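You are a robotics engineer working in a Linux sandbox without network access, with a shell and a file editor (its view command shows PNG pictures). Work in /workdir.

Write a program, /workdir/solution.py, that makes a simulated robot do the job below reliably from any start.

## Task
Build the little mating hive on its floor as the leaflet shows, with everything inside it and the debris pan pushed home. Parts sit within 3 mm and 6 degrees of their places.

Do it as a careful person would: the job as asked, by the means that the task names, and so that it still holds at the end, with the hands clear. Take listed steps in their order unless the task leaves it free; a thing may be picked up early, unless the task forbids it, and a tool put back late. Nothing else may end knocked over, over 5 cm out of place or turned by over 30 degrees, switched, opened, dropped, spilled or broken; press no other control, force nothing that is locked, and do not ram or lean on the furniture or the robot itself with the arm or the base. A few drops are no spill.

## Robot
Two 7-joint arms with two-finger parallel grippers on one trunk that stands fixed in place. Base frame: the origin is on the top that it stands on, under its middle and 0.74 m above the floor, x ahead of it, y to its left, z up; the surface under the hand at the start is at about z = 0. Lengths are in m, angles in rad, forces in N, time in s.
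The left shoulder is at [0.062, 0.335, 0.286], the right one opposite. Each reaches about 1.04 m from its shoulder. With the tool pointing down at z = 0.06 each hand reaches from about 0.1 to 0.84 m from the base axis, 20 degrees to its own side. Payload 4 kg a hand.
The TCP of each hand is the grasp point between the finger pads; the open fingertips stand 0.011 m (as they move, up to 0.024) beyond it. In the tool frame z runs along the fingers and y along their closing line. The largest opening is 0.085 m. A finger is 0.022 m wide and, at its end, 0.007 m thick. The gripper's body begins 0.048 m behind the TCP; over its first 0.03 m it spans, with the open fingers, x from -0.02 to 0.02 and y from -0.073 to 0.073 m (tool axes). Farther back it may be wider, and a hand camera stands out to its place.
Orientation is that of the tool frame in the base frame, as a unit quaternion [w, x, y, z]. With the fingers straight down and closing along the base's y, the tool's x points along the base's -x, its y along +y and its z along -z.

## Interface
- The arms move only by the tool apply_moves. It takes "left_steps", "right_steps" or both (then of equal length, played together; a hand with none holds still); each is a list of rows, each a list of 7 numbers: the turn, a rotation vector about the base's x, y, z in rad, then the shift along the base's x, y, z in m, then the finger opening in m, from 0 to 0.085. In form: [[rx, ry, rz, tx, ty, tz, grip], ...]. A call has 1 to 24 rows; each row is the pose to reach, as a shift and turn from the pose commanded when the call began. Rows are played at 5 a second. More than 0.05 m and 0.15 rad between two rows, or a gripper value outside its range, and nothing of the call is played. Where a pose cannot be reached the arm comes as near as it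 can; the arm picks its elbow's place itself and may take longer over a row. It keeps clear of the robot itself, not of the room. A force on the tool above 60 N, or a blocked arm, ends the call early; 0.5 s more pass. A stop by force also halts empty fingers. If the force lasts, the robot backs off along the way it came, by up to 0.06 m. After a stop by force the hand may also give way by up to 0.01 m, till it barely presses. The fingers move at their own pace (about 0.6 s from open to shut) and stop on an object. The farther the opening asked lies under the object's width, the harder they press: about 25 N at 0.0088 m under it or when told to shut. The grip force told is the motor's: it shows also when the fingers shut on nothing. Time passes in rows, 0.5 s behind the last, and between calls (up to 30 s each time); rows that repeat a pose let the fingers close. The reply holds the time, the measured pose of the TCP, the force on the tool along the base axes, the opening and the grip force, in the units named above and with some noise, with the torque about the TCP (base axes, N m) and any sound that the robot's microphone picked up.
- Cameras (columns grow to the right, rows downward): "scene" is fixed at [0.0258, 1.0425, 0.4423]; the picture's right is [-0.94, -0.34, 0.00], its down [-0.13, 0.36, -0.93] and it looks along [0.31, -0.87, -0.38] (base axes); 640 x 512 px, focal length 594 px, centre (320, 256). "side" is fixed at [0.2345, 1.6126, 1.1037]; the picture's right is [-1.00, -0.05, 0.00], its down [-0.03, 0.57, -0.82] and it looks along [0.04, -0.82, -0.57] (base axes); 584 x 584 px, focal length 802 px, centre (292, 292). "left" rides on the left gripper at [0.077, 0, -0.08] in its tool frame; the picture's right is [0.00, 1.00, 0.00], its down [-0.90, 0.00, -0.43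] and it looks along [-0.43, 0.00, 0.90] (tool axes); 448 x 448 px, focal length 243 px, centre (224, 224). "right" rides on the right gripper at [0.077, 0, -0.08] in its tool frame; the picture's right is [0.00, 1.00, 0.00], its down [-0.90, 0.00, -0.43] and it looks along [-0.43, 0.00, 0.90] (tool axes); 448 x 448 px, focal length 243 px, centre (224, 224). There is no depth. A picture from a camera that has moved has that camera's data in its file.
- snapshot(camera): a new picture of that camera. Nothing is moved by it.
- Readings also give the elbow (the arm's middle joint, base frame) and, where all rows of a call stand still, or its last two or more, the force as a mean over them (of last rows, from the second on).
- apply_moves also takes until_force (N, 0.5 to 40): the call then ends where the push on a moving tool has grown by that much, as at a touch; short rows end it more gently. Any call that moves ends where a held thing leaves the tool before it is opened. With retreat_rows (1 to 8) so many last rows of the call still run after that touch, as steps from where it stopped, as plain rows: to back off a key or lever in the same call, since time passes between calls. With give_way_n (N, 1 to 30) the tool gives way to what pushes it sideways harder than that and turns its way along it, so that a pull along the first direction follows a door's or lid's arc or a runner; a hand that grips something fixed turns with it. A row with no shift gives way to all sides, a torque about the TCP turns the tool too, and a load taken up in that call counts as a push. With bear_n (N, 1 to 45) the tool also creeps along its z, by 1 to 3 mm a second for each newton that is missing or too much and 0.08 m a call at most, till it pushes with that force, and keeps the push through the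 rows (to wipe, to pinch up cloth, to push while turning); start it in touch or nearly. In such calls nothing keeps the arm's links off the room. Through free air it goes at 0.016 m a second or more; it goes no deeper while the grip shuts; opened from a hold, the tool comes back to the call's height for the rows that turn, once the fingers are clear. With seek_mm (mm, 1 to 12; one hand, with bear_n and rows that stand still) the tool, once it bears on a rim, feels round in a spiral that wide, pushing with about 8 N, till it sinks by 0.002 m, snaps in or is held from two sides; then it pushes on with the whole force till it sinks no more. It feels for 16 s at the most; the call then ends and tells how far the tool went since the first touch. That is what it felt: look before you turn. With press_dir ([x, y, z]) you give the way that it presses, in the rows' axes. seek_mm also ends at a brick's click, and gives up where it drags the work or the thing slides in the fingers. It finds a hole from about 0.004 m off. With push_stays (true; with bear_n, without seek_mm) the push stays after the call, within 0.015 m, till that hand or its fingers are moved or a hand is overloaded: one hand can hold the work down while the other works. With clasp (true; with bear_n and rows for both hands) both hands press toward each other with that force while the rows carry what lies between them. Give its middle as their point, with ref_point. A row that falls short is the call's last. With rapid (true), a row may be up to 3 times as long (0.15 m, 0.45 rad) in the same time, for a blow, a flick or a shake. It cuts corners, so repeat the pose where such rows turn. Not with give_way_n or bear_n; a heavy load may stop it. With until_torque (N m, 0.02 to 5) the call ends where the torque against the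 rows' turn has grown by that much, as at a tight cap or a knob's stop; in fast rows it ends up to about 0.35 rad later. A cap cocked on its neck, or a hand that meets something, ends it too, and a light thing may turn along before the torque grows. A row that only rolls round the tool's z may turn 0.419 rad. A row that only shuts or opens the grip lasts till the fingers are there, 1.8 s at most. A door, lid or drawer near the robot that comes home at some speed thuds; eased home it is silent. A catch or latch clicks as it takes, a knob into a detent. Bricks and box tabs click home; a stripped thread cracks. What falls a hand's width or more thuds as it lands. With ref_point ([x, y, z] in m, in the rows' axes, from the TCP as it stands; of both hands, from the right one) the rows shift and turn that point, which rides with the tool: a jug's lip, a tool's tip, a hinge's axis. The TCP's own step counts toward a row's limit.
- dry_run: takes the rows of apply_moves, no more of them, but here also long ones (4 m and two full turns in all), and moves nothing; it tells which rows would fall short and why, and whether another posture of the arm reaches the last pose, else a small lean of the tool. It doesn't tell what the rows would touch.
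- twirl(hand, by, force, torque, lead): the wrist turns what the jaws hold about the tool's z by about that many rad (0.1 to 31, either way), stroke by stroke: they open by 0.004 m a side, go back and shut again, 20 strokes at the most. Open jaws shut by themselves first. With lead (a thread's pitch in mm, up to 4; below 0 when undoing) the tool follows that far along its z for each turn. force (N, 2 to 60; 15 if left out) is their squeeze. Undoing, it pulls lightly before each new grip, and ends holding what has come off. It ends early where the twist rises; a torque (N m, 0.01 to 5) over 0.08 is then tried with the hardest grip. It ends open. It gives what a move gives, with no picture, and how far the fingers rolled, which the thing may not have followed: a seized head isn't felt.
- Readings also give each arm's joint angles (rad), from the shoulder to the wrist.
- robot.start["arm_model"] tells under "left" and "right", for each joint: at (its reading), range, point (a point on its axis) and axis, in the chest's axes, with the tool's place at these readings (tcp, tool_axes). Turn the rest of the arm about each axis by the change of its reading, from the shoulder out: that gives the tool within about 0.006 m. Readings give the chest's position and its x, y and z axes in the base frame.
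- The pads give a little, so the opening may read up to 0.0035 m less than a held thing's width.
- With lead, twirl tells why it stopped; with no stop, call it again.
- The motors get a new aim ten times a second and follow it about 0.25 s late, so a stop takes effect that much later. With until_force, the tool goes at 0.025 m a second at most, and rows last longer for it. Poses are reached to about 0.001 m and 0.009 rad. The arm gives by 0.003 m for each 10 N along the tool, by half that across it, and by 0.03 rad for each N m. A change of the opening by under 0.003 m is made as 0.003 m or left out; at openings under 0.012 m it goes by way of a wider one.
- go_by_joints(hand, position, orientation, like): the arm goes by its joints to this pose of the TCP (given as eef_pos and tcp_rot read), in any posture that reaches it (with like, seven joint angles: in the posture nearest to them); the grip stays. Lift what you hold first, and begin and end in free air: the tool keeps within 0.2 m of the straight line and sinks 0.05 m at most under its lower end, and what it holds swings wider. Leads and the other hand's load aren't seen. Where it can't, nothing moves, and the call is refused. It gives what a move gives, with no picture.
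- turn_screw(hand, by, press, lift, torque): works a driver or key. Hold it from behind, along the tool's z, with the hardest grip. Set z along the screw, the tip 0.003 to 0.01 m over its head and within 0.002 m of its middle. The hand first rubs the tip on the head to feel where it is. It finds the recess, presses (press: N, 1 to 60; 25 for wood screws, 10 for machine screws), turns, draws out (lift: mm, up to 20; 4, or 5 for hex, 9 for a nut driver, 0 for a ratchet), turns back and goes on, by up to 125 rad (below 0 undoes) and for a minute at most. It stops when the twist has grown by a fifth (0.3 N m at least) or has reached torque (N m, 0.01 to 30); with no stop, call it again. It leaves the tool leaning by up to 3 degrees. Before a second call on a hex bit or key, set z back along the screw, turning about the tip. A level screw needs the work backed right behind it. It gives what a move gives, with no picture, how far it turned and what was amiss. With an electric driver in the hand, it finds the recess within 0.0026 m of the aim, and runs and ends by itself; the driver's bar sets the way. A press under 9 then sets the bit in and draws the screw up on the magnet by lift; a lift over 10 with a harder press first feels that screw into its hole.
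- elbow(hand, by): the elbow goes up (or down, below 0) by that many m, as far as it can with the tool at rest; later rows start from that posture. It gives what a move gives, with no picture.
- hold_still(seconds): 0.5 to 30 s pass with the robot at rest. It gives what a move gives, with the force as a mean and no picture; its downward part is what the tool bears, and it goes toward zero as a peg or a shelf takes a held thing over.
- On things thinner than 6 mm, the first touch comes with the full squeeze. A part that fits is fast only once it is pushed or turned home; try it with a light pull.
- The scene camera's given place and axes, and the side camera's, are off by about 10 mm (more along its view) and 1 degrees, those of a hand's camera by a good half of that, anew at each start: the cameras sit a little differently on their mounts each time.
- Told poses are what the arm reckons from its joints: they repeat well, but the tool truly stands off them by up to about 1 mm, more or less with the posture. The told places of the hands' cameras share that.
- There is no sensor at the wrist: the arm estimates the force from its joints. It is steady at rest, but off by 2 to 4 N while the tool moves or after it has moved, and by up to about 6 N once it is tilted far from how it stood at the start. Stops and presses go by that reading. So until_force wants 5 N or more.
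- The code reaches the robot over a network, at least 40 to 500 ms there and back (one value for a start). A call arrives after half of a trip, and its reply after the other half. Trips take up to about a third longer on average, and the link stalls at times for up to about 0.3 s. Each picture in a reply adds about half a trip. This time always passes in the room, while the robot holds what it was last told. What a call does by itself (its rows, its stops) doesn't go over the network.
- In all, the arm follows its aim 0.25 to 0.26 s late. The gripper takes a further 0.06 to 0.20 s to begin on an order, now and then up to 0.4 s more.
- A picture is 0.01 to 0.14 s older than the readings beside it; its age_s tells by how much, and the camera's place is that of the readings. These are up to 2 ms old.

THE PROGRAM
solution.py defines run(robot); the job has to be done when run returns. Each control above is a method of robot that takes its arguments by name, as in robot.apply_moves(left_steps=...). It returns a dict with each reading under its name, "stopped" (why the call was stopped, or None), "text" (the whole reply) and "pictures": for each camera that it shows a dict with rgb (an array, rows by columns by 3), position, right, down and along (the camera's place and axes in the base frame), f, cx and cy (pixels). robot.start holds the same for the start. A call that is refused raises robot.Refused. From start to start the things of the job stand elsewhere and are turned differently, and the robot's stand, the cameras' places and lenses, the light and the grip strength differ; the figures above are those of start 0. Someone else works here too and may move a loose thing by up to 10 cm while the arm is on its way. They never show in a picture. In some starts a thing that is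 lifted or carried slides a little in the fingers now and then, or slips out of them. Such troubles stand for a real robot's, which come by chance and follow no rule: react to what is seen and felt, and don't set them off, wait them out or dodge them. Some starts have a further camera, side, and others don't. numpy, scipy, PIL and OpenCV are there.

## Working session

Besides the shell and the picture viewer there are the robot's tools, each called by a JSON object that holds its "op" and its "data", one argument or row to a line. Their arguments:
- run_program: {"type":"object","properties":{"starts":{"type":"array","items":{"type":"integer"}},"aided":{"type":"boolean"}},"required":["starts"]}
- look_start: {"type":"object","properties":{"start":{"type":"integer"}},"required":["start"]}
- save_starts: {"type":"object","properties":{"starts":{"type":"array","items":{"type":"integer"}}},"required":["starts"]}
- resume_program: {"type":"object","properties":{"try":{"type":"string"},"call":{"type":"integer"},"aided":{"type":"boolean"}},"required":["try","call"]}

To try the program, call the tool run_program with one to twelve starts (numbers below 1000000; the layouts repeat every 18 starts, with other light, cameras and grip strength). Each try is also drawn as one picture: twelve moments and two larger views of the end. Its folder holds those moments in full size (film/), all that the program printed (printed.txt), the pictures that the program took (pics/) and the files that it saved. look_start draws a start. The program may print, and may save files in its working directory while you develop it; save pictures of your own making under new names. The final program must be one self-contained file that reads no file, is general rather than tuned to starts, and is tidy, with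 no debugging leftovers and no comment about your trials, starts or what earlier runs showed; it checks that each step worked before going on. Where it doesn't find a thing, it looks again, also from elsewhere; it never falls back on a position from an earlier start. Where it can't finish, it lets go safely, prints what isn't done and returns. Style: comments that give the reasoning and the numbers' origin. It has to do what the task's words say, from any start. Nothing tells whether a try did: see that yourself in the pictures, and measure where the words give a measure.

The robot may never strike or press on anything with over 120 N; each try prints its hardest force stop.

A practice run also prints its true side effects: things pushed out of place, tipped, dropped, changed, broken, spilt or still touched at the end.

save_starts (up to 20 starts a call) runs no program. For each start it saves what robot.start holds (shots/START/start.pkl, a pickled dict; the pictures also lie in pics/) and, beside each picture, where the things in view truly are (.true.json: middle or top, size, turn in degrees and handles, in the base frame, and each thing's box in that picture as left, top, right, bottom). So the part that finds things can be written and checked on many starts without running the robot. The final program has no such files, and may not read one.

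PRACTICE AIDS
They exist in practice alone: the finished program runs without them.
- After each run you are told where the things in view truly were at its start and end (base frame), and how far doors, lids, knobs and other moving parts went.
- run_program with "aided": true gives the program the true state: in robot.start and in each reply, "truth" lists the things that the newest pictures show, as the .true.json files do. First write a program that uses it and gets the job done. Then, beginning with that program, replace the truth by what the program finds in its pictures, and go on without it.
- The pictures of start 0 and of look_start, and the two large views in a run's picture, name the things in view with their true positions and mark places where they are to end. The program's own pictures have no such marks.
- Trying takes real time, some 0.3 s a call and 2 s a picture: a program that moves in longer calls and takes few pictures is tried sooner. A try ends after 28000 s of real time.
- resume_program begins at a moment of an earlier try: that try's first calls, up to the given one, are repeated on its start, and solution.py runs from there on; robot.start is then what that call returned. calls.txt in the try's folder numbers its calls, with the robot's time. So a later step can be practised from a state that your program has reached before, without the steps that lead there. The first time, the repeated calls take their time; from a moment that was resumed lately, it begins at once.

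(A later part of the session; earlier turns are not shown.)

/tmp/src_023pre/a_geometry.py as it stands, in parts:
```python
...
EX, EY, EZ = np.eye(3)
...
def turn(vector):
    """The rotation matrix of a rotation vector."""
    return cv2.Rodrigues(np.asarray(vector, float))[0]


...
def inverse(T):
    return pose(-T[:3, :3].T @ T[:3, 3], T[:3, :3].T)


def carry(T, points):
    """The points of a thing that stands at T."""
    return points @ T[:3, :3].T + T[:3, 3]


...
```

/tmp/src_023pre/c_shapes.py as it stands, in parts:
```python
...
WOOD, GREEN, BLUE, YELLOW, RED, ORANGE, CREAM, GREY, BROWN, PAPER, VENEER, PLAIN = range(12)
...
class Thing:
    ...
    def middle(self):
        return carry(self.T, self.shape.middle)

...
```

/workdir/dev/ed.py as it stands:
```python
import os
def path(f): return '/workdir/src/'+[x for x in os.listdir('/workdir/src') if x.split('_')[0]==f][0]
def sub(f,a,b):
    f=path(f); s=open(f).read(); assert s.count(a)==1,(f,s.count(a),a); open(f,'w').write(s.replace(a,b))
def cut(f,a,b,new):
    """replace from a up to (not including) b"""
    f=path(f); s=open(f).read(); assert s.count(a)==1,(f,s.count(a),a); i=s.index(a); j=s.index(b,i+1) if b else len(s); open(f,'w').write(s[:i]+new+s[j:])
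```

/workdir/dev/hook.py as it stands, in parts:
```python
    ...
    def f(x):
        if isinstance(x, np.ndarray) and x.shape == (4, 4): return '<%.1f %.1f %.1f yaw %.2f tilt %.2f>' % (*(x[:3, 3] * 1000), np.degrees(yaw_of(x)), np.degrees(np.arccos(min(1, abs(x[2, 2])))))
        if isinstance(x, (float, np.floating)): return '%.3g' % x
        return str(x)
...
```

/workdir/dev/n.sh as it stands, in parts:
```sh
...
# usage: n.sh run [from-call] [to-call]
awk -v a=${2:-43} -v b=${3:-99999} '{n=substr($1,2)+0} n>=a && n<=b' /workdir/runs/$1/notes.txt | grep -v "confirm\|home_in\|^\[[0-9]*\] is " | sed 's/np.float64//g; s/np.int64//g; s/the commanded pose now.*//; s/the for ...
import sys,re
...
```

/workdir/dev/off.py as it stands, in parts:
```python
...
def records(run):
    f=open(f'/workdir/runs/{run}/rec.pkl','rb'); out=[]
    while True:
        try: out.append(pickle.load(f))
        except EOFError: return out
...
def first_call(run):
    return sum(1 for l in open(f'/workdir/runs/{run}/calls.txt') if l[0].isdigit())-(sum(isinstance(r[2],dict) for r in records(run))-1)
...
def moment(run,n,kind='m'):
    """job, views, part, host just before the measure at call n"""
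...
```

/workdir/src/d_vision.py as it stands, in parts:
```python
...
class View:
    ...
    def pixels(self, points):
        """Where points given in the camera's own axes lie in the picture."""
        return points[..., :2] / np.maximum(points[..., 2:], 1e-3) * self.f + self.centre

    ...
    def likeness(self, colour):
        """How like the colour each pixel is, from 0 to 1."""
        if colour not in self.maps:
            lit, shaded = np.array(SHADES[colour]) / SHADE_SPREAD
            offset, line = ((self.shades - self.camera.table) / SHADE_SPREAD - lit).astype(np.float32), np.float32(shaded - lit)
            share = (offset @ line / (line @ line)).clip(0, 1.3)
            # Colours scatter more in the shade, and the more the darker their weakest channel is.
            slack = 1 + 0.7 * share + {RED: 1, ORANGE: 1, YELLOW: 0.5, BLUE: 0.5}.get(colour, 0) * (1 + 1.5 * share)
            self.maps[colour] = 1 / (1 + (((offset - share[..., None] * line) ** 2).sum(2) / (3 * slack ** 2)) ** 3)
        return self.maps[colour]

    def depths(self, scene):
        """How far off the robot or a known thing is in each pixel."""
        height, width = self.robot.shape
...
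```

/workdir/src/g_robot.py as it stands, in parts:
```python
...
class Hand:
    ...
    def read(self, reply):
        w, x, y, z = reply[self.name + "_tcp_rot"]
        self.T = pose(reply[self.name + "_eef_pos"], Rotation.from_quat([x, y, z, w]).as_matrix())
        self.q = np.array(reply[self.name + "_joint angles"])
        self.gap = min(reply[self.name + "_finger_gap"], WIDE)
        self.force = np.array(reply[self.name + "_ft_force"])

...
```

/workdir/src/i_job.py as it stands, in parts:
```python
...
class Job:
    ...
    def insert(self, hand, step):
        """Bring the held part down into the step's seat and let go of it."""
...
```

View /tmp/s.png

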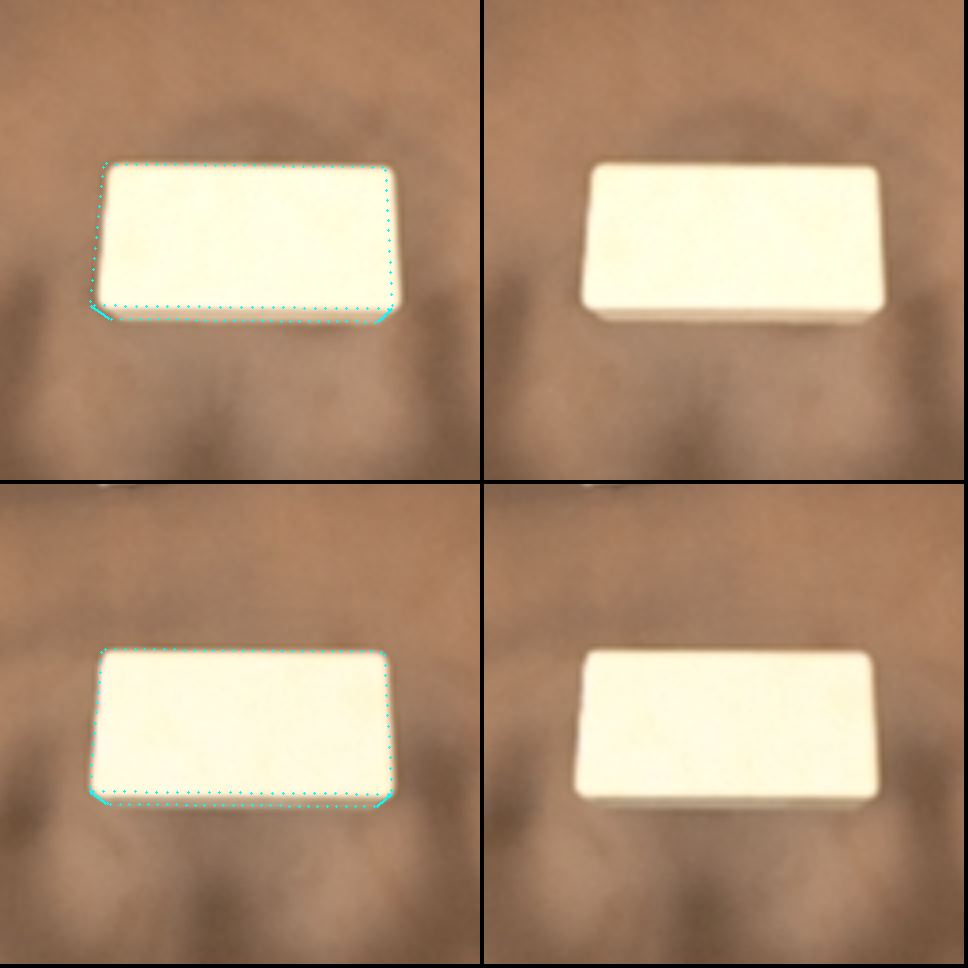

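```bash
cd /workdir; cat > /tmp/r.py <<'E'
exec(open('/workdir/dev/off.py').read())
for n in 281,332,386:
    job,V,part,host=moment('023_start7',n,'l'); v=V[0]; p=v.pixels(carry(inverse(v.T),part.middle())).astype(int)
    print(v.rgb[p[1]-5:p[1]+5,p[0]-5:p[0]+5].reshape(-1,3).mean(0), v.shades[p[1],p[0]]-v.camera.table, v.camera.table, np.exp(v.camera.table[2]))
import collections
for run in sorted(glob.glob('/workdir/runs/02[23]_*')):
    fs=sorted(glob.glob(run+'/pics/*_left.png')+glob.glob(run+'/pics/*_right.png'))[::6]
    fr=[(cv2.imread(f)[...,1]>=245).mean() for f in fs]
    print(run[-12:],len(fs),'%.3f %.3f'%(np.mean(fr),np.max(fr)),end=' | ')
E
python3 /tmp/r.py; cat src/c_shapes.py | sed -n 150,289p
```

```text
[254.57 254.38 217.55] [-0.3401  0.2046  1.0333] [ 0.343  -0.3644  4.5162] 91.48436
[254.74 250.24 215.55] [-0.3239  0.2171  1.017 ] [ 0.343  -0.3644  4.5162] 91.48436
[249.01 227.93 193.66] [-0.2533  0.1991  0.9257] [ 0.343  -0.3644  4.5162] 91.48436
s/022_start0 65 0.001 0.019 | s/022_start1 18 0.004 0.059 | /022_start13 22 0.000 0.003 | /022_start17 34 0.006 0.095 | s/022_start2 25 0.003 0.041 | s/022_start5 25 0.004 0.014 | s/022_start6 22 0.004 0.026 | s/022_start9 21 0.003 0.041 | /023_start10 19 0.003 0.015 | /023_start11 2 0.000 0.000 | /023_start12 35 0.002 0.058 | /023_start14 32 0.004 0.045 | /023_start15 2 0.005 0.011 | /023_start16 2 0.001 0.002 | s/023_start3 34 0.002 0.051 | s/023_start4 38 0.019 0.150 | s/023_start7 39 0.004 0.055 | s/023_start8 2 0.002 0.003 |         out = np.full(len(rays), np.inf)
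        pace = 1 / np.where(abs(rays) < 1e-9, 1e-9, rays)
        ends = (self.least - eye) * pace, (self.most - eye) * pace
        near = np.flatnonzero(np.minimum(*ends).max(1).clip(0) < np.maximum(*ends).min(1))
        # The solids are taken a hair smaller, so that none hides its own edges.
        ends = [[(limit[:, k] - eye[k]) * pace[near, k, None] for limit in (self.low + 1e-4, self.high - 1e-4)] for k in range(3)]
        enter = np.maximum.reduce([np.minimum(*pair) for pair in ends])
        leave = np.minimum.reduce([np.maximum(*pair) for pair in ends])
        for i in np.flatnonzero(self.round):
            offset, level = (eye - self.middles[i])[:2], rays[near, :2]
            a, b = (level ** 2).sum(1) + 1e-12, level @ offset
            root = np.sqrt(np.maximum(b * b - a * (offset @ offset - (self.halves[i, 0] - 2e-4) ** 2), 0))
            enter[:, i], leave[:, i] = np.maximum(enter[:, i], (-b - root) / a), np.minimum(leave[:, i], (root - b) / a)
        out[near] = np.where((enter < leave) & (leave > 0), enter, np.inf).min(1)
        return out


def tray(x, y, height, wall, radius, colour):
    """An open box with rounded corners."""
    return (box(x - wall, y - wall, (0, wall), colour) + mirrored(box((x - wall, x), y - radius, (0, height), colour), 0)
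            + mirrored(box(x - radius, (y - wall, y), (0, height), colour), 1)
            + mirrored(rod(x - radius, y - radius, radius, (0, height), colour, True), 0, 1))


# The floor: x runs from the entrance to the feeder end, the pan's slot opens toward -y.
DECK, EAVES = 26, 126
POST = (box((89, 107), (49, 67), (DECK, EAVES), WOOD)
        + box((82, 89), (49, 53.4), (DECK, EAVES), WOOD) + box((82, 89), (62.6, 67), (DECK, EAVES), WOOD)
        + box((89, 93.4), (42, 49), (DECK, EAVES), WOOD) + box((102.6, 107), (42, 49), (DECK, EAVES), WOOD))
FLOOR = Shape(
    box(107, 67, (0, 4), BROWN) + mirrored(box((71, 107), 67, (4, 18), WOOD), 0) + box(71, (46, 67), (4, 18), WOOD)
    + box(107, 67, (18, DECK), WOOD) + mirrored(POST, 0, 1)
    + rod(98, 58, 3, (EAVES, 134), PLAIN) + rod(-98, -58, 3, (EAVES, 134), PLAIN)
    + box((-140, -107), 41.5, (18, DECK), WOOD) + box((-78, 22), 40, (DECK, DECK + 0.3), GREY)
    + box((31, 35), 40, (DECK, 30), WOOD) + box((82, 86), 35, (DECK, 30), WOOD)
    + mirrored(box((40, 76), (46, 50), (DECK, 30), WOOD), 1)
    + box((-122, -118), 32, (DECK, 30), WOOD) + mirrored(box((-118, -104), (27.5, 32), (DECK, 30), WOOD), 1))
PAN = Shape(tray(69.5, 54.7, 12, 1, 3, GREY) + box(12, (-82, -54.7), (0, 3), GREY) + rod(0, -73, 8, (3, 28), RED))
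FEEDER = Shape(tray(22.5, 45, 80, 2, 3.5, ORANGE), bevel=0.3, turns=2)
# The feeder again, with no edges but the hollow ones inside it.
LINING = Shape(box(22.5, 45, (0, 2), ORANGE) + mirrored(box((20.5, 22.5), 45, (2, 80), ORANGE), 0) + mirrored(box(20.5, (43, 45), (2, 80), ORANGE), 1))
LINING.edges = LINING.edges[~LINING.edges[:, 6:9].any(1)]
CANDY = Shape(box(16, 36, (0, 34), CREAM), bevel=0.8, turns=2)
END_WALL = Shape(box(48.5, 4, (0, 100), BLUE), bevel=0.45, turns=2)
ENTRANCE_WALL = Shape(box(48.5, 4, (12, 100), YELLOW) + mirrored(box((18, 48.5), 4, (0, 12), YELLOW), 0), bevel=0.45, turns=2)
TEETH = (-88.5, -76.2), (-56, -43.3), (-23, -10.2), (10, 19.7), (28.1, 88.5)
SIDE_WALL = Shape(sum((box(tooth, 4, (90, 100), GREEN) for tooth in TEETH), box(88.5, 4, (0, 90), GREEN)), bevel=0.25)
EXCLUDER = Shape(box(3, 62, (90, 98), GREY) + box(2, 47, (0, 90), GREY), turns=2)
BLOCK = Shape(box(6, 25, (0, 24), RED), bevel=0.9, turns=2)
FRAME = Shape(box(9, 62, (77, 85), WOOD) + mirrored(box(6, (40, 46), (0, 77), WOOD), 1)
              + box(6, 40, (0, 5.5), WOOD) + box(1, 40, (5.5, 77), YELLOW), bevel=0.15, turns=2)
CROWN = Shape(box(107, 67, (0, 6), WOOD) + box(7, 50, (6, 22), WOOD) + mirrored(box((75, 89), 50, (6, 22), WOOD), 0),
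              [ring(-49.6, 0, 7, 6), ring(98, 58, 4, 6), ring(-98, -58, 4, 6)])
CELL = Shape(rod(0, 0, 10.8, (31, 43), RED) + rod(0, 0, 6, (21, 31), RED) + rod(0, 0, 4.5, (5, 21), PLAIN) + rod(0, 0, 2, (0, 5), PLAIN), turns=24)
# Its wax tip is smooth.
CELL.edges = CELL.edges[CELL.edges[:, 2] > 20 * MM]
ROOF = Shape(box(114.5, 74.5, (0, 35), GREEN) + box(114.5, 74.5, (35, 37), GREY) + box(30, 7, (37, 57), BROWN), turns=2)

# What is on the table besides the parts: two racks with pegs, and a stand for the cell.
WALL_RACK = Shape(sum((mirrored(box((22, 38), (y + 5.3, y + 11), (8, 30), BROWN), 0, 1) for y in (-66, -22, 22, 66)),
                      box(94, 85, (0, 8), BROWN)))
FRAME_RACK = Shape(sum((mirrored(box((x + 7, x + 13), (22, 38), (8, 30), BROWN), 0, 1) for x in (-69, -23, 23, 69)),
                       box(88, 60, (0, 8), BROWN)))
CELL_STAND = Shape(rod(0, 0, 19.5, (0, 4), BROWN) + rod(0, 0, 13.3, (4, 35), BROWN), [ring(0, 0, 6, 35)])
# The leaflet is a sheet that leans back by 30 degrees from its lower edge.
LEAFLET = Shape(box((0, 298), 207.5, (-1, 0), PAPER), spacing=8 * MM)
# From about its lower edge: its stand, the table top, and the two walls behind that.
EASEL = Shape(box((80, 190), 130, (0, 120), PLAIN), spacing=1.0)
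TABLE = Shape(box((-686, 214), (-678, 680), (-1, 0), VENEER), spacing=8 * MM)
ROOM = Shape(box((234, 400), 900, (0, 1500), PLAIN) + box((-900, 400), (-900, -728), (0, 1500), PLAIN), spacing=1.0)
LEAN = pose((0, 0, 8 * MM), turn(-EY * math.radians(59.7)))


class Thing:
    """A shape at a pose, on the table or carried along by another thing or a hand."""

    def __init__(self, name, shape, at, on=None):
        self.name, self.shape, self.at, self.on = name, shape, at, on

    @property
    def T(self):
        return self.at if self.on is None else self.on.T @ self.at

    @T.setter
    def T(self, value):
        self.at = value if self.on is None else inverse(self.on.T) @ value

    def fix_to(self, carrier):
        """From now on the thing goes with the carrier (None: stays where it is)."""
        here, self.on = self.T, carrier
        self.T = here

    def middle(self):
        return carry(self.T, self.shape.middle)

    def pivot(self):
        """The frame in which its small motions are reckoned: in a hand between the pads, else at its middle."""
        if self.on is None:
            return pose(self.middle())
        return pose(self.middle(), self.on.T[:3, :3]) if isinstance(self.on, Thing) else self.on.pads()

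    def turn_toward(self, T):
        """Of the ways round that look the same, take the one nearest to this pose."""
        ways = [self.T @ flat(0, 0, 2 * np.pi * i / self.shape.turns) for i in range(self.shape.turns)]
        self.T = min(ways, key=lambda way: apart(way, T)[1])


# ----------------------------------------------------------------------------
# The robot's body as balls (x, y, z, radius), measured in pictures of it.
# ----------------------------------------------------------------------------
def chain(start, end, radius):
    """Balls along a line, close enough to make a smooth rod."""
    count = math.ceil(math.dist(start, end) / (0.8 * radius)) + 1
    return np.c_[np.linspace(start, end, count), np.full(count, radius)]


def fingertip(gap):
    """How far the tips stand beyond the TCP: the fingers swing on links of 57 mm."""
    return math.sqrt((57 * MM) ** 2 - (gap / 2 - 5 * MM) ** 2) - 32 * MM


def finger_balls(gap):
    """Both fingers, in the tool frame: tip, pad, knuckle and the links behind."""
    y, z = gap / 2 / MM, fingertip(gap) / MM
    finger = [(x, y + 3.5, z - 3.5, 3.5) for x in (-8, -2.7, 2.7, 8)]
    finger += [(x, y + 6.3, z - back, 6.3) for x in (-5.5, 5.5) for back in (12, 21, 30)]
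    finger += [(x, y + 7, z - 53, 7) for x in (-13, 13)]
    finger += [(0, y + 15, z - 44, 14), (0, y / 2 + 36, z / 2 - 58, 15), (0, 47 + y / 8, -62 - 0.66 * y, 16)]
    return np.vstack([finger, np.array(finger) * [1, -1, 1, 1]]) * MM


# The palm and the gripper's body, the camera on its bracket, and the box opposite.
HAND_BALLS = MM * np.vstack([
    chain((0, -22, -70), (0, 22, -70), 21), [(0, 0, -108, 41), (0, 0, -135, 41), (-44, 0, -95, 20), (-44, 0, -112, 20)],
    [(81, 0, -100, 22), (55, 0, -115, 18)], chain((52, -30, -157), (52, 30, -157), 22)])
# The camera pole stands between the arms and leans back.
POLE_BALLS = MM * np.vstack([chain((0, 0, 10), (0, 0, 55), 52), chain((-30, 0, 75), (-110, 0, 75), 38),
                             chain((-80, 0, 90), (-380, 0, 900), 28)])
# The robot's own planner also keeps the arms out of the space above the pole.
TRUNK_BALLS = np.vstack([POLE_BALLS, MM * chain((-200, 0, 100), (-100, 0, 850), 45)])
```

```bash
cd /workdir; python3 - <<'E'
import sys; sys.path.insert(0,'dev')
from ed import *
sub('d','''/ (3 * slack ** 2)) ** 3)
''','''/ (3 * slack ** 2)) ** 3)
            if colour == CREAM:
                # Under the lamp it may be burnt out, and then has no tint left.
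                self.maps[colour][self.rgb[..., :2].min(2) > 235] = 0.8
''')
E
cat > /tmp/r.py <<'E'
exec(open('/workdir/dev/off.py').read())
for run,n in ('023_start10',253),:
    print(sorted(int(f.split('_')[-1][:-4]) for f in glob.glob(f'/workdir/runs/{run}/m_2[345]*.pkl')))
E
python3 /tmp/r.py; awk '{n=substr($1,2)+0} n>=228 && n<=262' runs/023_start10/notes.txt | grep -v -E "home_in|REFUSED" | sed 's/Support.*//; s/np.float64//g' | cut -c1-250; for s in 3 4 7 10 12 14; do grep CHECK\  runs/023_start$s/notes.txt | sed -E 's/^\[[0-9]+\] CHECK //; s/ \[.*//' | awk '{printf "%s:%s/%s ", substr($1,1,5), $(NF-1), $NF}'; echo; done;  for s in 3 4 7 10 12 14; do grep -c "lined up [1-9]" runs/023_start$s/notes.txt; done
```

```text
[235, 244, 253]
[229] measure end wall <100.9 -0.6 160.6 yaw -90.23 tilt 0.36> in hand [ 0.2854  0.8257 -2.0336] base [ 1.9557  1.2121 -0.0475] [  0.7397   0.7397   0.9663 602.    ] [   0.6973    0.6973    0.8768 8184.    ] [(0.72), (0.77)]
[235] measure end wall <98.7 0.5 128.9 yaw -90.24 tilt 0.30> in hand [-0.12    0.2563  0.9331] base [0.1112 0.2235 0.0061] [  0.7724   0.7724   0.9377 612.    ] [   0.6998    0.6998    0.8263 7748.    ] [(0.78), (0.76)]
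[239] lined up 0 <98.0 0.2 130.6 yaw -90.03 tilt 0.06>
[244] measure end wall <98.3 -0.1 120.4 yaw -90.01 tilt 0.15> in hand [-0.0315  0.2375  0.3877] base [ 0.1991  0.216  -0.0655] [  0.7856   0.7856   0.9237 574.    ] [   0.7016    0.7016    0.8391 7718.    ] [(0.8), (0.75)]
[244] entered False 5.56 [0.7 0.1 0.6]
[246] seated 99.7 <98.9 -0.1 26.3 yaw -90.01 tilt 0.15> [1.7 1.3 6.4]
[253] measure end wall <98.3 1.5 30.2 yaw -89.66 tilt 0.20> in hand [-0.6454  1.5992  4.1621] base [-0.7366 -0.5047  0.0587] [  0.7354   0.7354   0.6156 498.    ] [   0.6922    0.6922    0.8006 7800.    ] [(0.84), (0.39)]
[253] CHECK end wall 4.45 0.397 [  0.7354   0.7354   0.6156 498.    ]
[253] TROUBLE the end wall sits 4.4 mm and 0 degrees off its place
[261] measure end wall <98.4 0.7 25.0 yaw -89.70 tilt 0.21> in hand [ 0.1002 -0.8427 -5.1331] base [ 0.2697 -0.1612 -0.0671] [  0.8588   0.8588   0.9304 358.    ] [   0.6601    0.6601    0.9371 6866.    ] [(0.79), (0.88)]
[261] CHECK end wall 1.25 0.362 [  0.8588   0.8588   0.9304 358.    ]
[261] CHECKPOINT after end wall cpu 159 wall 867
[261] TAKE entrance wall right lean 0 [24.      0.     98.9912] [-0. -1. -0.] open 32 cost 1.41
debri:1.32/0.458 feede:0.358/0.851 candy:3.21/1.38 end:0.984/0.0369 entra:0.0323/0.346 side:1.06/0.301 side:1.2/0.178 exclu:1.29/0.636 entra:1.45/0.0678 frame:1.16/0.203 frame:1.01/0.67 frame:0.924/0.277 crown:0.743/0.255 queen:0.348/0.236 roof:1.24/0.248 
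debri:0.393/0.0904 feede:1.27/0.276 candy:2.16/1.53 end:2.01/0.66 entra:1.04/0.865 side:0.637/0.25 side:0.83/0.36 exclu:0.688/0.384 entra:0.951/0.538 frame:0.754/0.209 frame:1.87/0.664 frame:1.86/0.856 crown:0.188/0.351 queen:0.509/0.546 roof:1.18/0.177 
debri:0.485/0.174 feede:1.12/0.482 candy:2.01/0.44 end:1.2/0.605 entra:0.525/0.217 side:0.46/0.155 side:0.245/0.119 exclu:1.4/0.286 entra:0.0705/0.401 frame:0.878/0.176 frame:0.861/0.173 frame:1.1/0.476 crown:1.56/0.119 queen:0.771/0.362 roof:0.841/0.282 
debri:1.3/0.0315 feede:2.09/0.967 candy:1.25/0.407 end:4.45/0.397 end:1.25/0.362 entra:0.682/0.27 side:0.529/0.249 side:0.456/0.363 exclu:1.01/0.716 entra:1.85/0.308 
debri:0.506/0.234 feede:0.703/0.474 candy:3.4/1.1 end:0.416/0.643 entra:0.224/0.276 side:0.949/0.3 side:0.644/0.247 exclu:0.79/0.181 entra:1.31/0.0358 frame:1.1/0.163 frame:0.876/0.244 frame:0.968/0.263 crown:0.62/0.284 queen:0.464/0.371 roof:1.6/0.444 
debri:0.824/0.187 feede:0.855/0.653 candy:1.22/0.771 end:1.77/0.977 entra:0.227/0.282 side:0.434/0.158 side:0.403/0.23 exclu:0.746/0.0964 entra:0.958/0.525 frame:1.03/0.358 frame:0.994/0.282 frame:0.746/0.418 crown:0.68/0.163 queen:0.752/0.495 roof:1.52/0.237 
0
0
0
0
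0
0
```

```bash
cd /workdir; ls start0/pics dev runs/023_start12 runs/023_start12/film; cat shots/0/pics/*side*.true.json 2>/dev/null | head -c 1800; ls shots/0 shots/0/pics
```

```text
dev:
b.sh
base.py
bev.py
cfg.txt
col.py
colplot.py
ed.py
ev.py
exp.py
fall.py
hook.py
kf.py
kin.py
layouts.py
meas.py
mk.sh
mo.py
models.py
n.sh
off.py
pics.py
ref.py
replay.py
rooms.pkl
s.sh
sheet.py
sv.py
tail.py
tr.py

runs/023_start12:
calls.txt
ck_163.pkl
ck_214.pkl
ck_265.pkl
ck_311.pkl
ck_353.pkl
ck_408.pkl
ck_42.pkl
ck_458.pkl
ck_506.pkl
ck_541.pkl
ck_651.pkl
ck_692.pkl
ck_737.pkl
ck_790.pkl
ck_831.pkl
ck_887.pkl
film
film.png
h_571.pkl
h_580.pkl
l_112.pkl
l_119.pkl
l_122.pkl
l_171.pkl
l_174.pkl
l_222.pkl
l_225.pkl
l_271.pkl
l_274.pkl
l_317.pkl
l_320.pkl
l_358.pkl
l_361.pkl
l_413.pkl
l_416.pkl
l_465.pkl
l_468.pkl
l_48.pkl
l_51.pkl
l_512.pkl
l_515.pkl
l_548.pkl
l_551.pkl
l_588.pkl
l_591.pkl
l_656.pkl
l_659.pkl
l_698.pkl
l_701.pkl
l_72.pkl
l_742.pkl
l_745.pkl
l_78.pkl
l_795.pkl
l_798.pkl
l_81.pkl
l_837.pkl
l_840.pkl
l_87.pkl
l_90.pkl
m_104.pkl
m_130.pkl
m_143.pkl
m_152.pkl
m_163.pkl
m_180.pkl
m_189.pkl
m_195.pkl
m_207.pkl
m_214.pkl
m_231.pkl
m_239.pkl
m_245.pkl
m_256.pkl
m_265.pkl
m_280.pkl
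m_290.pkl
m_296.pkl
m_302.pkl
m_311.pkl
m_326.pkl
m_332.pkl
m_338.pkl
m_344.pkl
m_353.pkl
m_367.pkl
m_375.pkl
m_381.pkl
m_387.pkl
m_399.pkl
m_408.pkl
m_422.pkl
m_431.pkl
m_437.pkl
m_449.pkl
m_458.pkl
m_474.pkl
m_480.pkl
m_486.pkl
m_498.pkl
m_506.pkl
m_521.pkl
m_524.pkl
m_529.pkl
m_536.pkl
m_541.pkl
m_557.pkl
m_57.pkl
m_597.pkl
m_600.pkl
m_606.pkl
m_611.pkl
m_619.pkl
m_626.pkl
m_632.pkl
m_64.pkl
m_643.pkl
m_651.pkl
m_665.pkl
m_671.pkl
m_677.pkl
m_684.pkl
m_692.pkl
m_707.pkl
m_714.pkl
m_720.pkl
m_729.pkl
m_737.pkl
m_751.pkl
m_759.pkl
m_770.pkl
m_782.pkl
m_790.pkl
m_804.pkl
m_810.pkl
m_816.pkl
m_822.pkl
m_831.pkl
m_846.pkl
m_855.pkl
m_866.pkl
m_878.pkl
m_887.pkl
m_96.pkl
notes.txt
pics
printed.txt
rec.pkl
solution.py

runs/023_start12/film:
00_0s.png
01_39s.png
02_112s.png
03_202s.png
04_289s.png
05_410s.png
06_566s.png
07_783s.png
08_1084s.png
09_1269s.png
10_1485s.png
11_1717s.png

start0/pics:
000_left.json
000_left.png
000_right.json
000_right.png
000_scene.json
000_scene.png
000_side.json
000_side.png
{"time_s": 0.0, "things": [{"name": "hive floor", "centre": [0.215, 0.003, 0.067], "size": [0.247, 0.134, 0.134], "yaw": -96.0, "tilt": 0, "foot_top_z": [0.0, 0.134], "box": [302, 226, 370, 324]}, {"name": "debris pan", "centre": [0.434, -0.05, 0.014], "size": [0.139, 0.137, 0.028], "yaw": -172.0, "tilt": 0, "foot_top_z": [0.0, 0.028], "box": [219, 264, 276, 299]}, {"name": "notched side wall", "centre": [0.294, 0.271, 0.058], "size": [0.177, 0.008, 0.1], "yaw": -73.0, "tilt": 0, "foot_top_z": [0.008, 0.108], "box": [285, 304, 310, 391]}, {"name": "notched side wall", "centre": [0.336, 0.284, 0.058], "size": [0.177, 0.008, 0.1], "yaw": -73.0, "tilt": 0, "foot_top_z": [0.008, 0.108], "box": [266, 307, 289, 394]}, {"name": "entrance wall", "centre": [0.209, 0.245, 0.058], "size":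 [0.097, 0.008, 0.1], "yaw": -73.0, "tilt": 0, "foot_top_z": [0.008, 0.108], "box": [328, 309, 346, 373]}, {"name": "end wall", "centre": [0.252, 0.258, 0.058], "size": [0.097, 0.008, 0.1], "yaw": -73.0, "tilt": 0, "foot_top_z": [0.008, 0.108], "box": [309, 312, 326, 376]}, {"name": "wax frame", "centre": [0.268, -0.276, 0.051], "size": [0.018, 0.124, 0.085], "yaw": -95.0, "tilt": 0, "foot_top_z": [0.008, 0.093], "box": [294, 207, 341, 240]}, {"name": "wax frame", "centre": [0.272, -0.23, 0.051], "size": [0.018, 0.124, 0.085], "yaw": -95.0, "tilt": 0, "foot_top_z": [0.008, 0.093], "box": [292, 215, 340, 249]}, {"name": "wax frame", "centre": [0.276, -0.184, 0.051], "size": [0.018, 0.124, 0.085], "yaw": -95.0, "tilt": 0, "foot_top_z": [0.008, 0.093], "box": [289, 223, 338, 258]}, {"name": "queen excluder", "centre": [0.264, -0.322, 0.057], "size": [0.006, 0.124, 0.098], "yaw": -95.0, "tilt": 0, "foot_top_z": [0.008, 0.106], "box": [297, 196, 343, 227]}, {"name": "feeder", "centre": [0.419, -0.348, shots/0:
pics
start.pkl

shots/0/pics:
000_left.json
000_left.png
000_left.true.json
000_right.json
000_right.png
000_right.true.json
000_scene.json
000_scene.png
000_scene.true.json
000_side.json
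000_side.png
000_side.true.json
```

View /workdir/runs/023_start12/film.png

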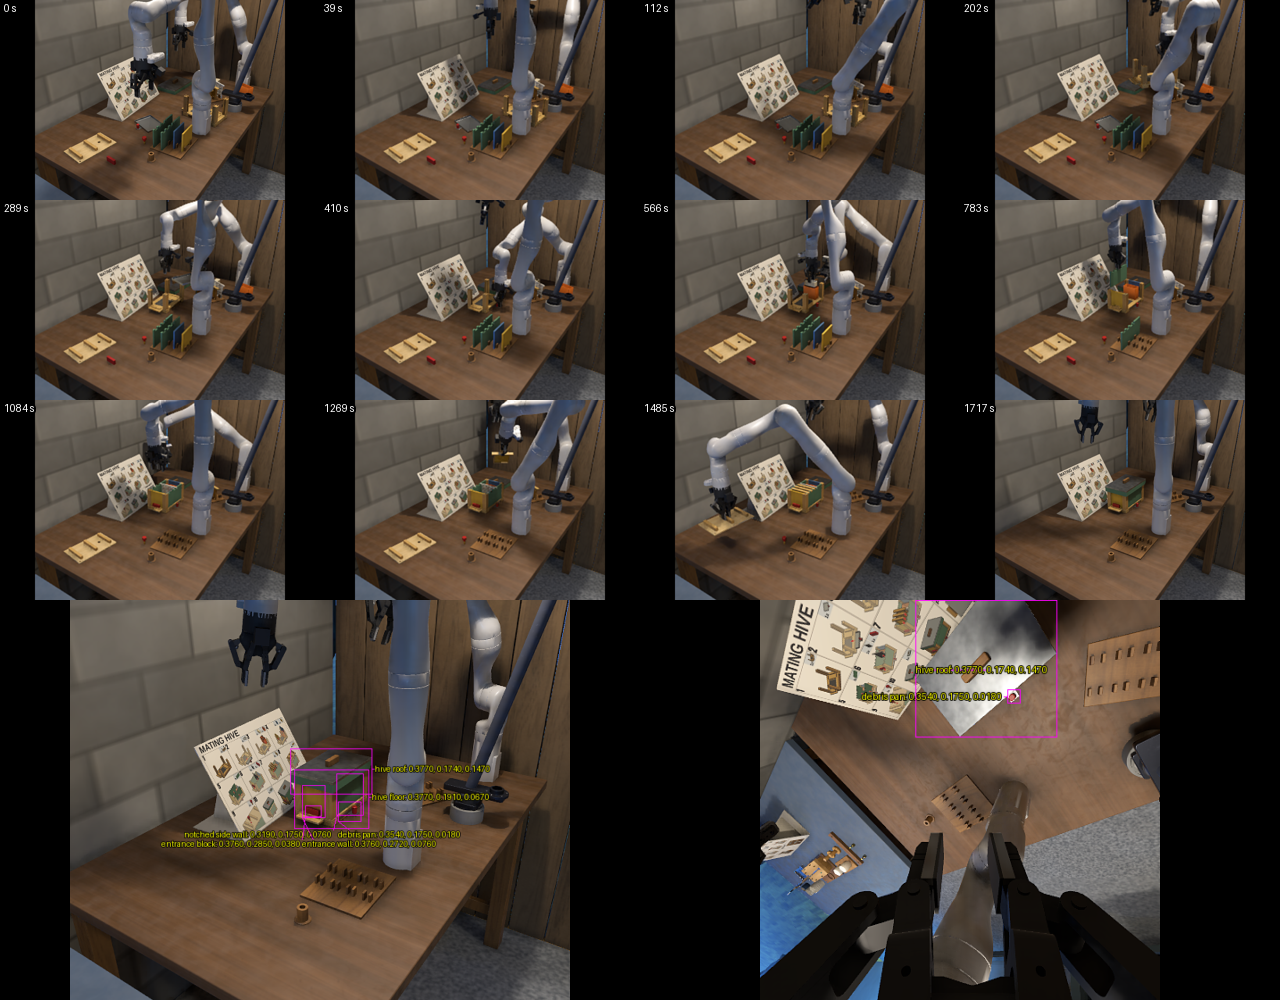

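```bash
cd /workdir; cat > /tmp/r.py <<'E'
exec(open('/workdir/dev/off.py').read())
for d in sorted(glob.glob('/workdir/runs/0*_start*')):
    run=d.split('/')[-1]
    if not os.path.exists(d+'/notes.txt') or not os.path.exists(d+'/rec.pkl'): continue
    ls=[l for l in open(d+'/notes.txt') if 'CHECK candy' in l]
    if not ls: continue
    n=int(ls[-1].split(']')[0][1:]); R=records(run); n0=first_call(run); out=[]; last=None
    for k in range(max(0,n-n0-16),n-n0+1):
        rep=R[k][2]
        if not isinstance(rep,dict) or not rep.get('truth'): continue
        t={x['name']:x for x in rep['truth']}
        if 'bee candy' not in t or 'feeder' not in t: continue
        c,f=t['bee candy'],t['feeder']; o=turn(-EZ*np.radians(f['yaw']))@(np.array(c['centre'])-f['centre'])*1000
        s='%.1f,%.1f,%.0f/%d/%d'%(*o,(c['yaw']-f['yaw']+90)%180-90,c['tilt'])
        if s!=last: out.append(s)
        last=s
    if out:
        tk=[l for l in open(d+'/notes.txt') if 'TAKE candy' in l][-1].split()
        print(run,tk[3],tk[5],' '.join(out[-4:]),'| mine',ls[-1].split()[3])
E
python3 /tmp/r.py
```

```text
019_start1 left 0 -0.1,1.0,54/0/1 -1.1,0.9,41/0/1 -1.1,0.9,37/0/1 0.9,1.1,-19/1/0 | mine 2.52
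019_start4 right 0 -0.2,1.0,51/-1/2 -0.2,1.0,40/0/0 -0.2,1.0,36/0/0 -3.4,-2.8,-19/0/0 | mine 3.5
020_start0 right 0 1.0,-0.3,52/0/1 -0.3,-1.0,41/0/1 0.0,0.0,37/0/1 -3.2,-0.2,-19/0/0 | mine 7.18
020_start13 right 0 0.0,0.0,52/0/1 0.0,0.0,40/0/1 0.0,0.0,36/0/1 -3.0,-0.1,-19/-2/0 | mine 2.43
020_start5 left 0 0.0,0.0,51/0/1 -1.0,0.1,39/0/0 0.0,0.0,35/0/0 2.0,-0.2,-19/-1/0 | mine 2.11
020_start9 right 0 0.1,1.0,50/0/2 0.0,0.0,39/0/1 0.0,0.0,35/0/1 -0.9,1.1,-19/-1/0 | mine 1.86
021_start0 left 12 -1.0,0.2,52/1/2 0.0,0.0,40/1/1 0.0,0.0,36/1/1 1.0,-0.2,-19/0/0 | mine 1.55
021_start11 left 0 0.0,0.0,52/0/1 0.0,0.0,41/0/1 0.0,0.0,36/0/1 0.0,0.0,-19/-1/0 | mine 1.75
022_start0 right 24 0.0,0.0,51/0/2 -1.0,0.3,39/0/2 0.0,0.0,37/0/2 -1.7,-2.6,-19/2/0 | mine 2.03
022_start1 left 0 0.0,0.0,50/0/1 0.0,0.0,39/0/1 0.0,0.0,35/0/1 -0.9,-1.1,-19/1/0 | mine 3.29
023_start10 right 0 -0.8,0.6,52/1/1 0.0,0.0,40/1/1 0.0,0.0,37/1/1 -0.1,1.4,-19/2/0 | mine 1.25
023_start12 left 0 -1.0,0.0,52/0/0 0.0,0.0,40/0/0 -1.0,0.0,36/0/0 -3.0,4.0,-19/0/0 | mine 3.4
023_start14 right 0 0.0,0.0,52/0/0 0.0,0.0,40/0/1 0.3,-0.9,36/0/1 0.1,-3.2,-19/2/0 | mine 1.22
023_start3 right 0 0.0,0.0,51/0/1 1.0,0.1,40/0/1 1.0,0.1,36/0/0 3.0,0.2,-19/-1/0 | mine 3.21
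023_start4 right 0 0.0,0.0,50/0/0 -1.2,0.8,38/0/0 -0.2,1.0,35/0/0 0.0,0.0,-19/-2/0 | mine 2.16
023_start7 left 36 -1.0,1.0,51/0/179 0.0,0.0,39/0/179 0.0,0.0,36/0/179 2.0,-1.0,-19/-2/180 | mine 2.01
```

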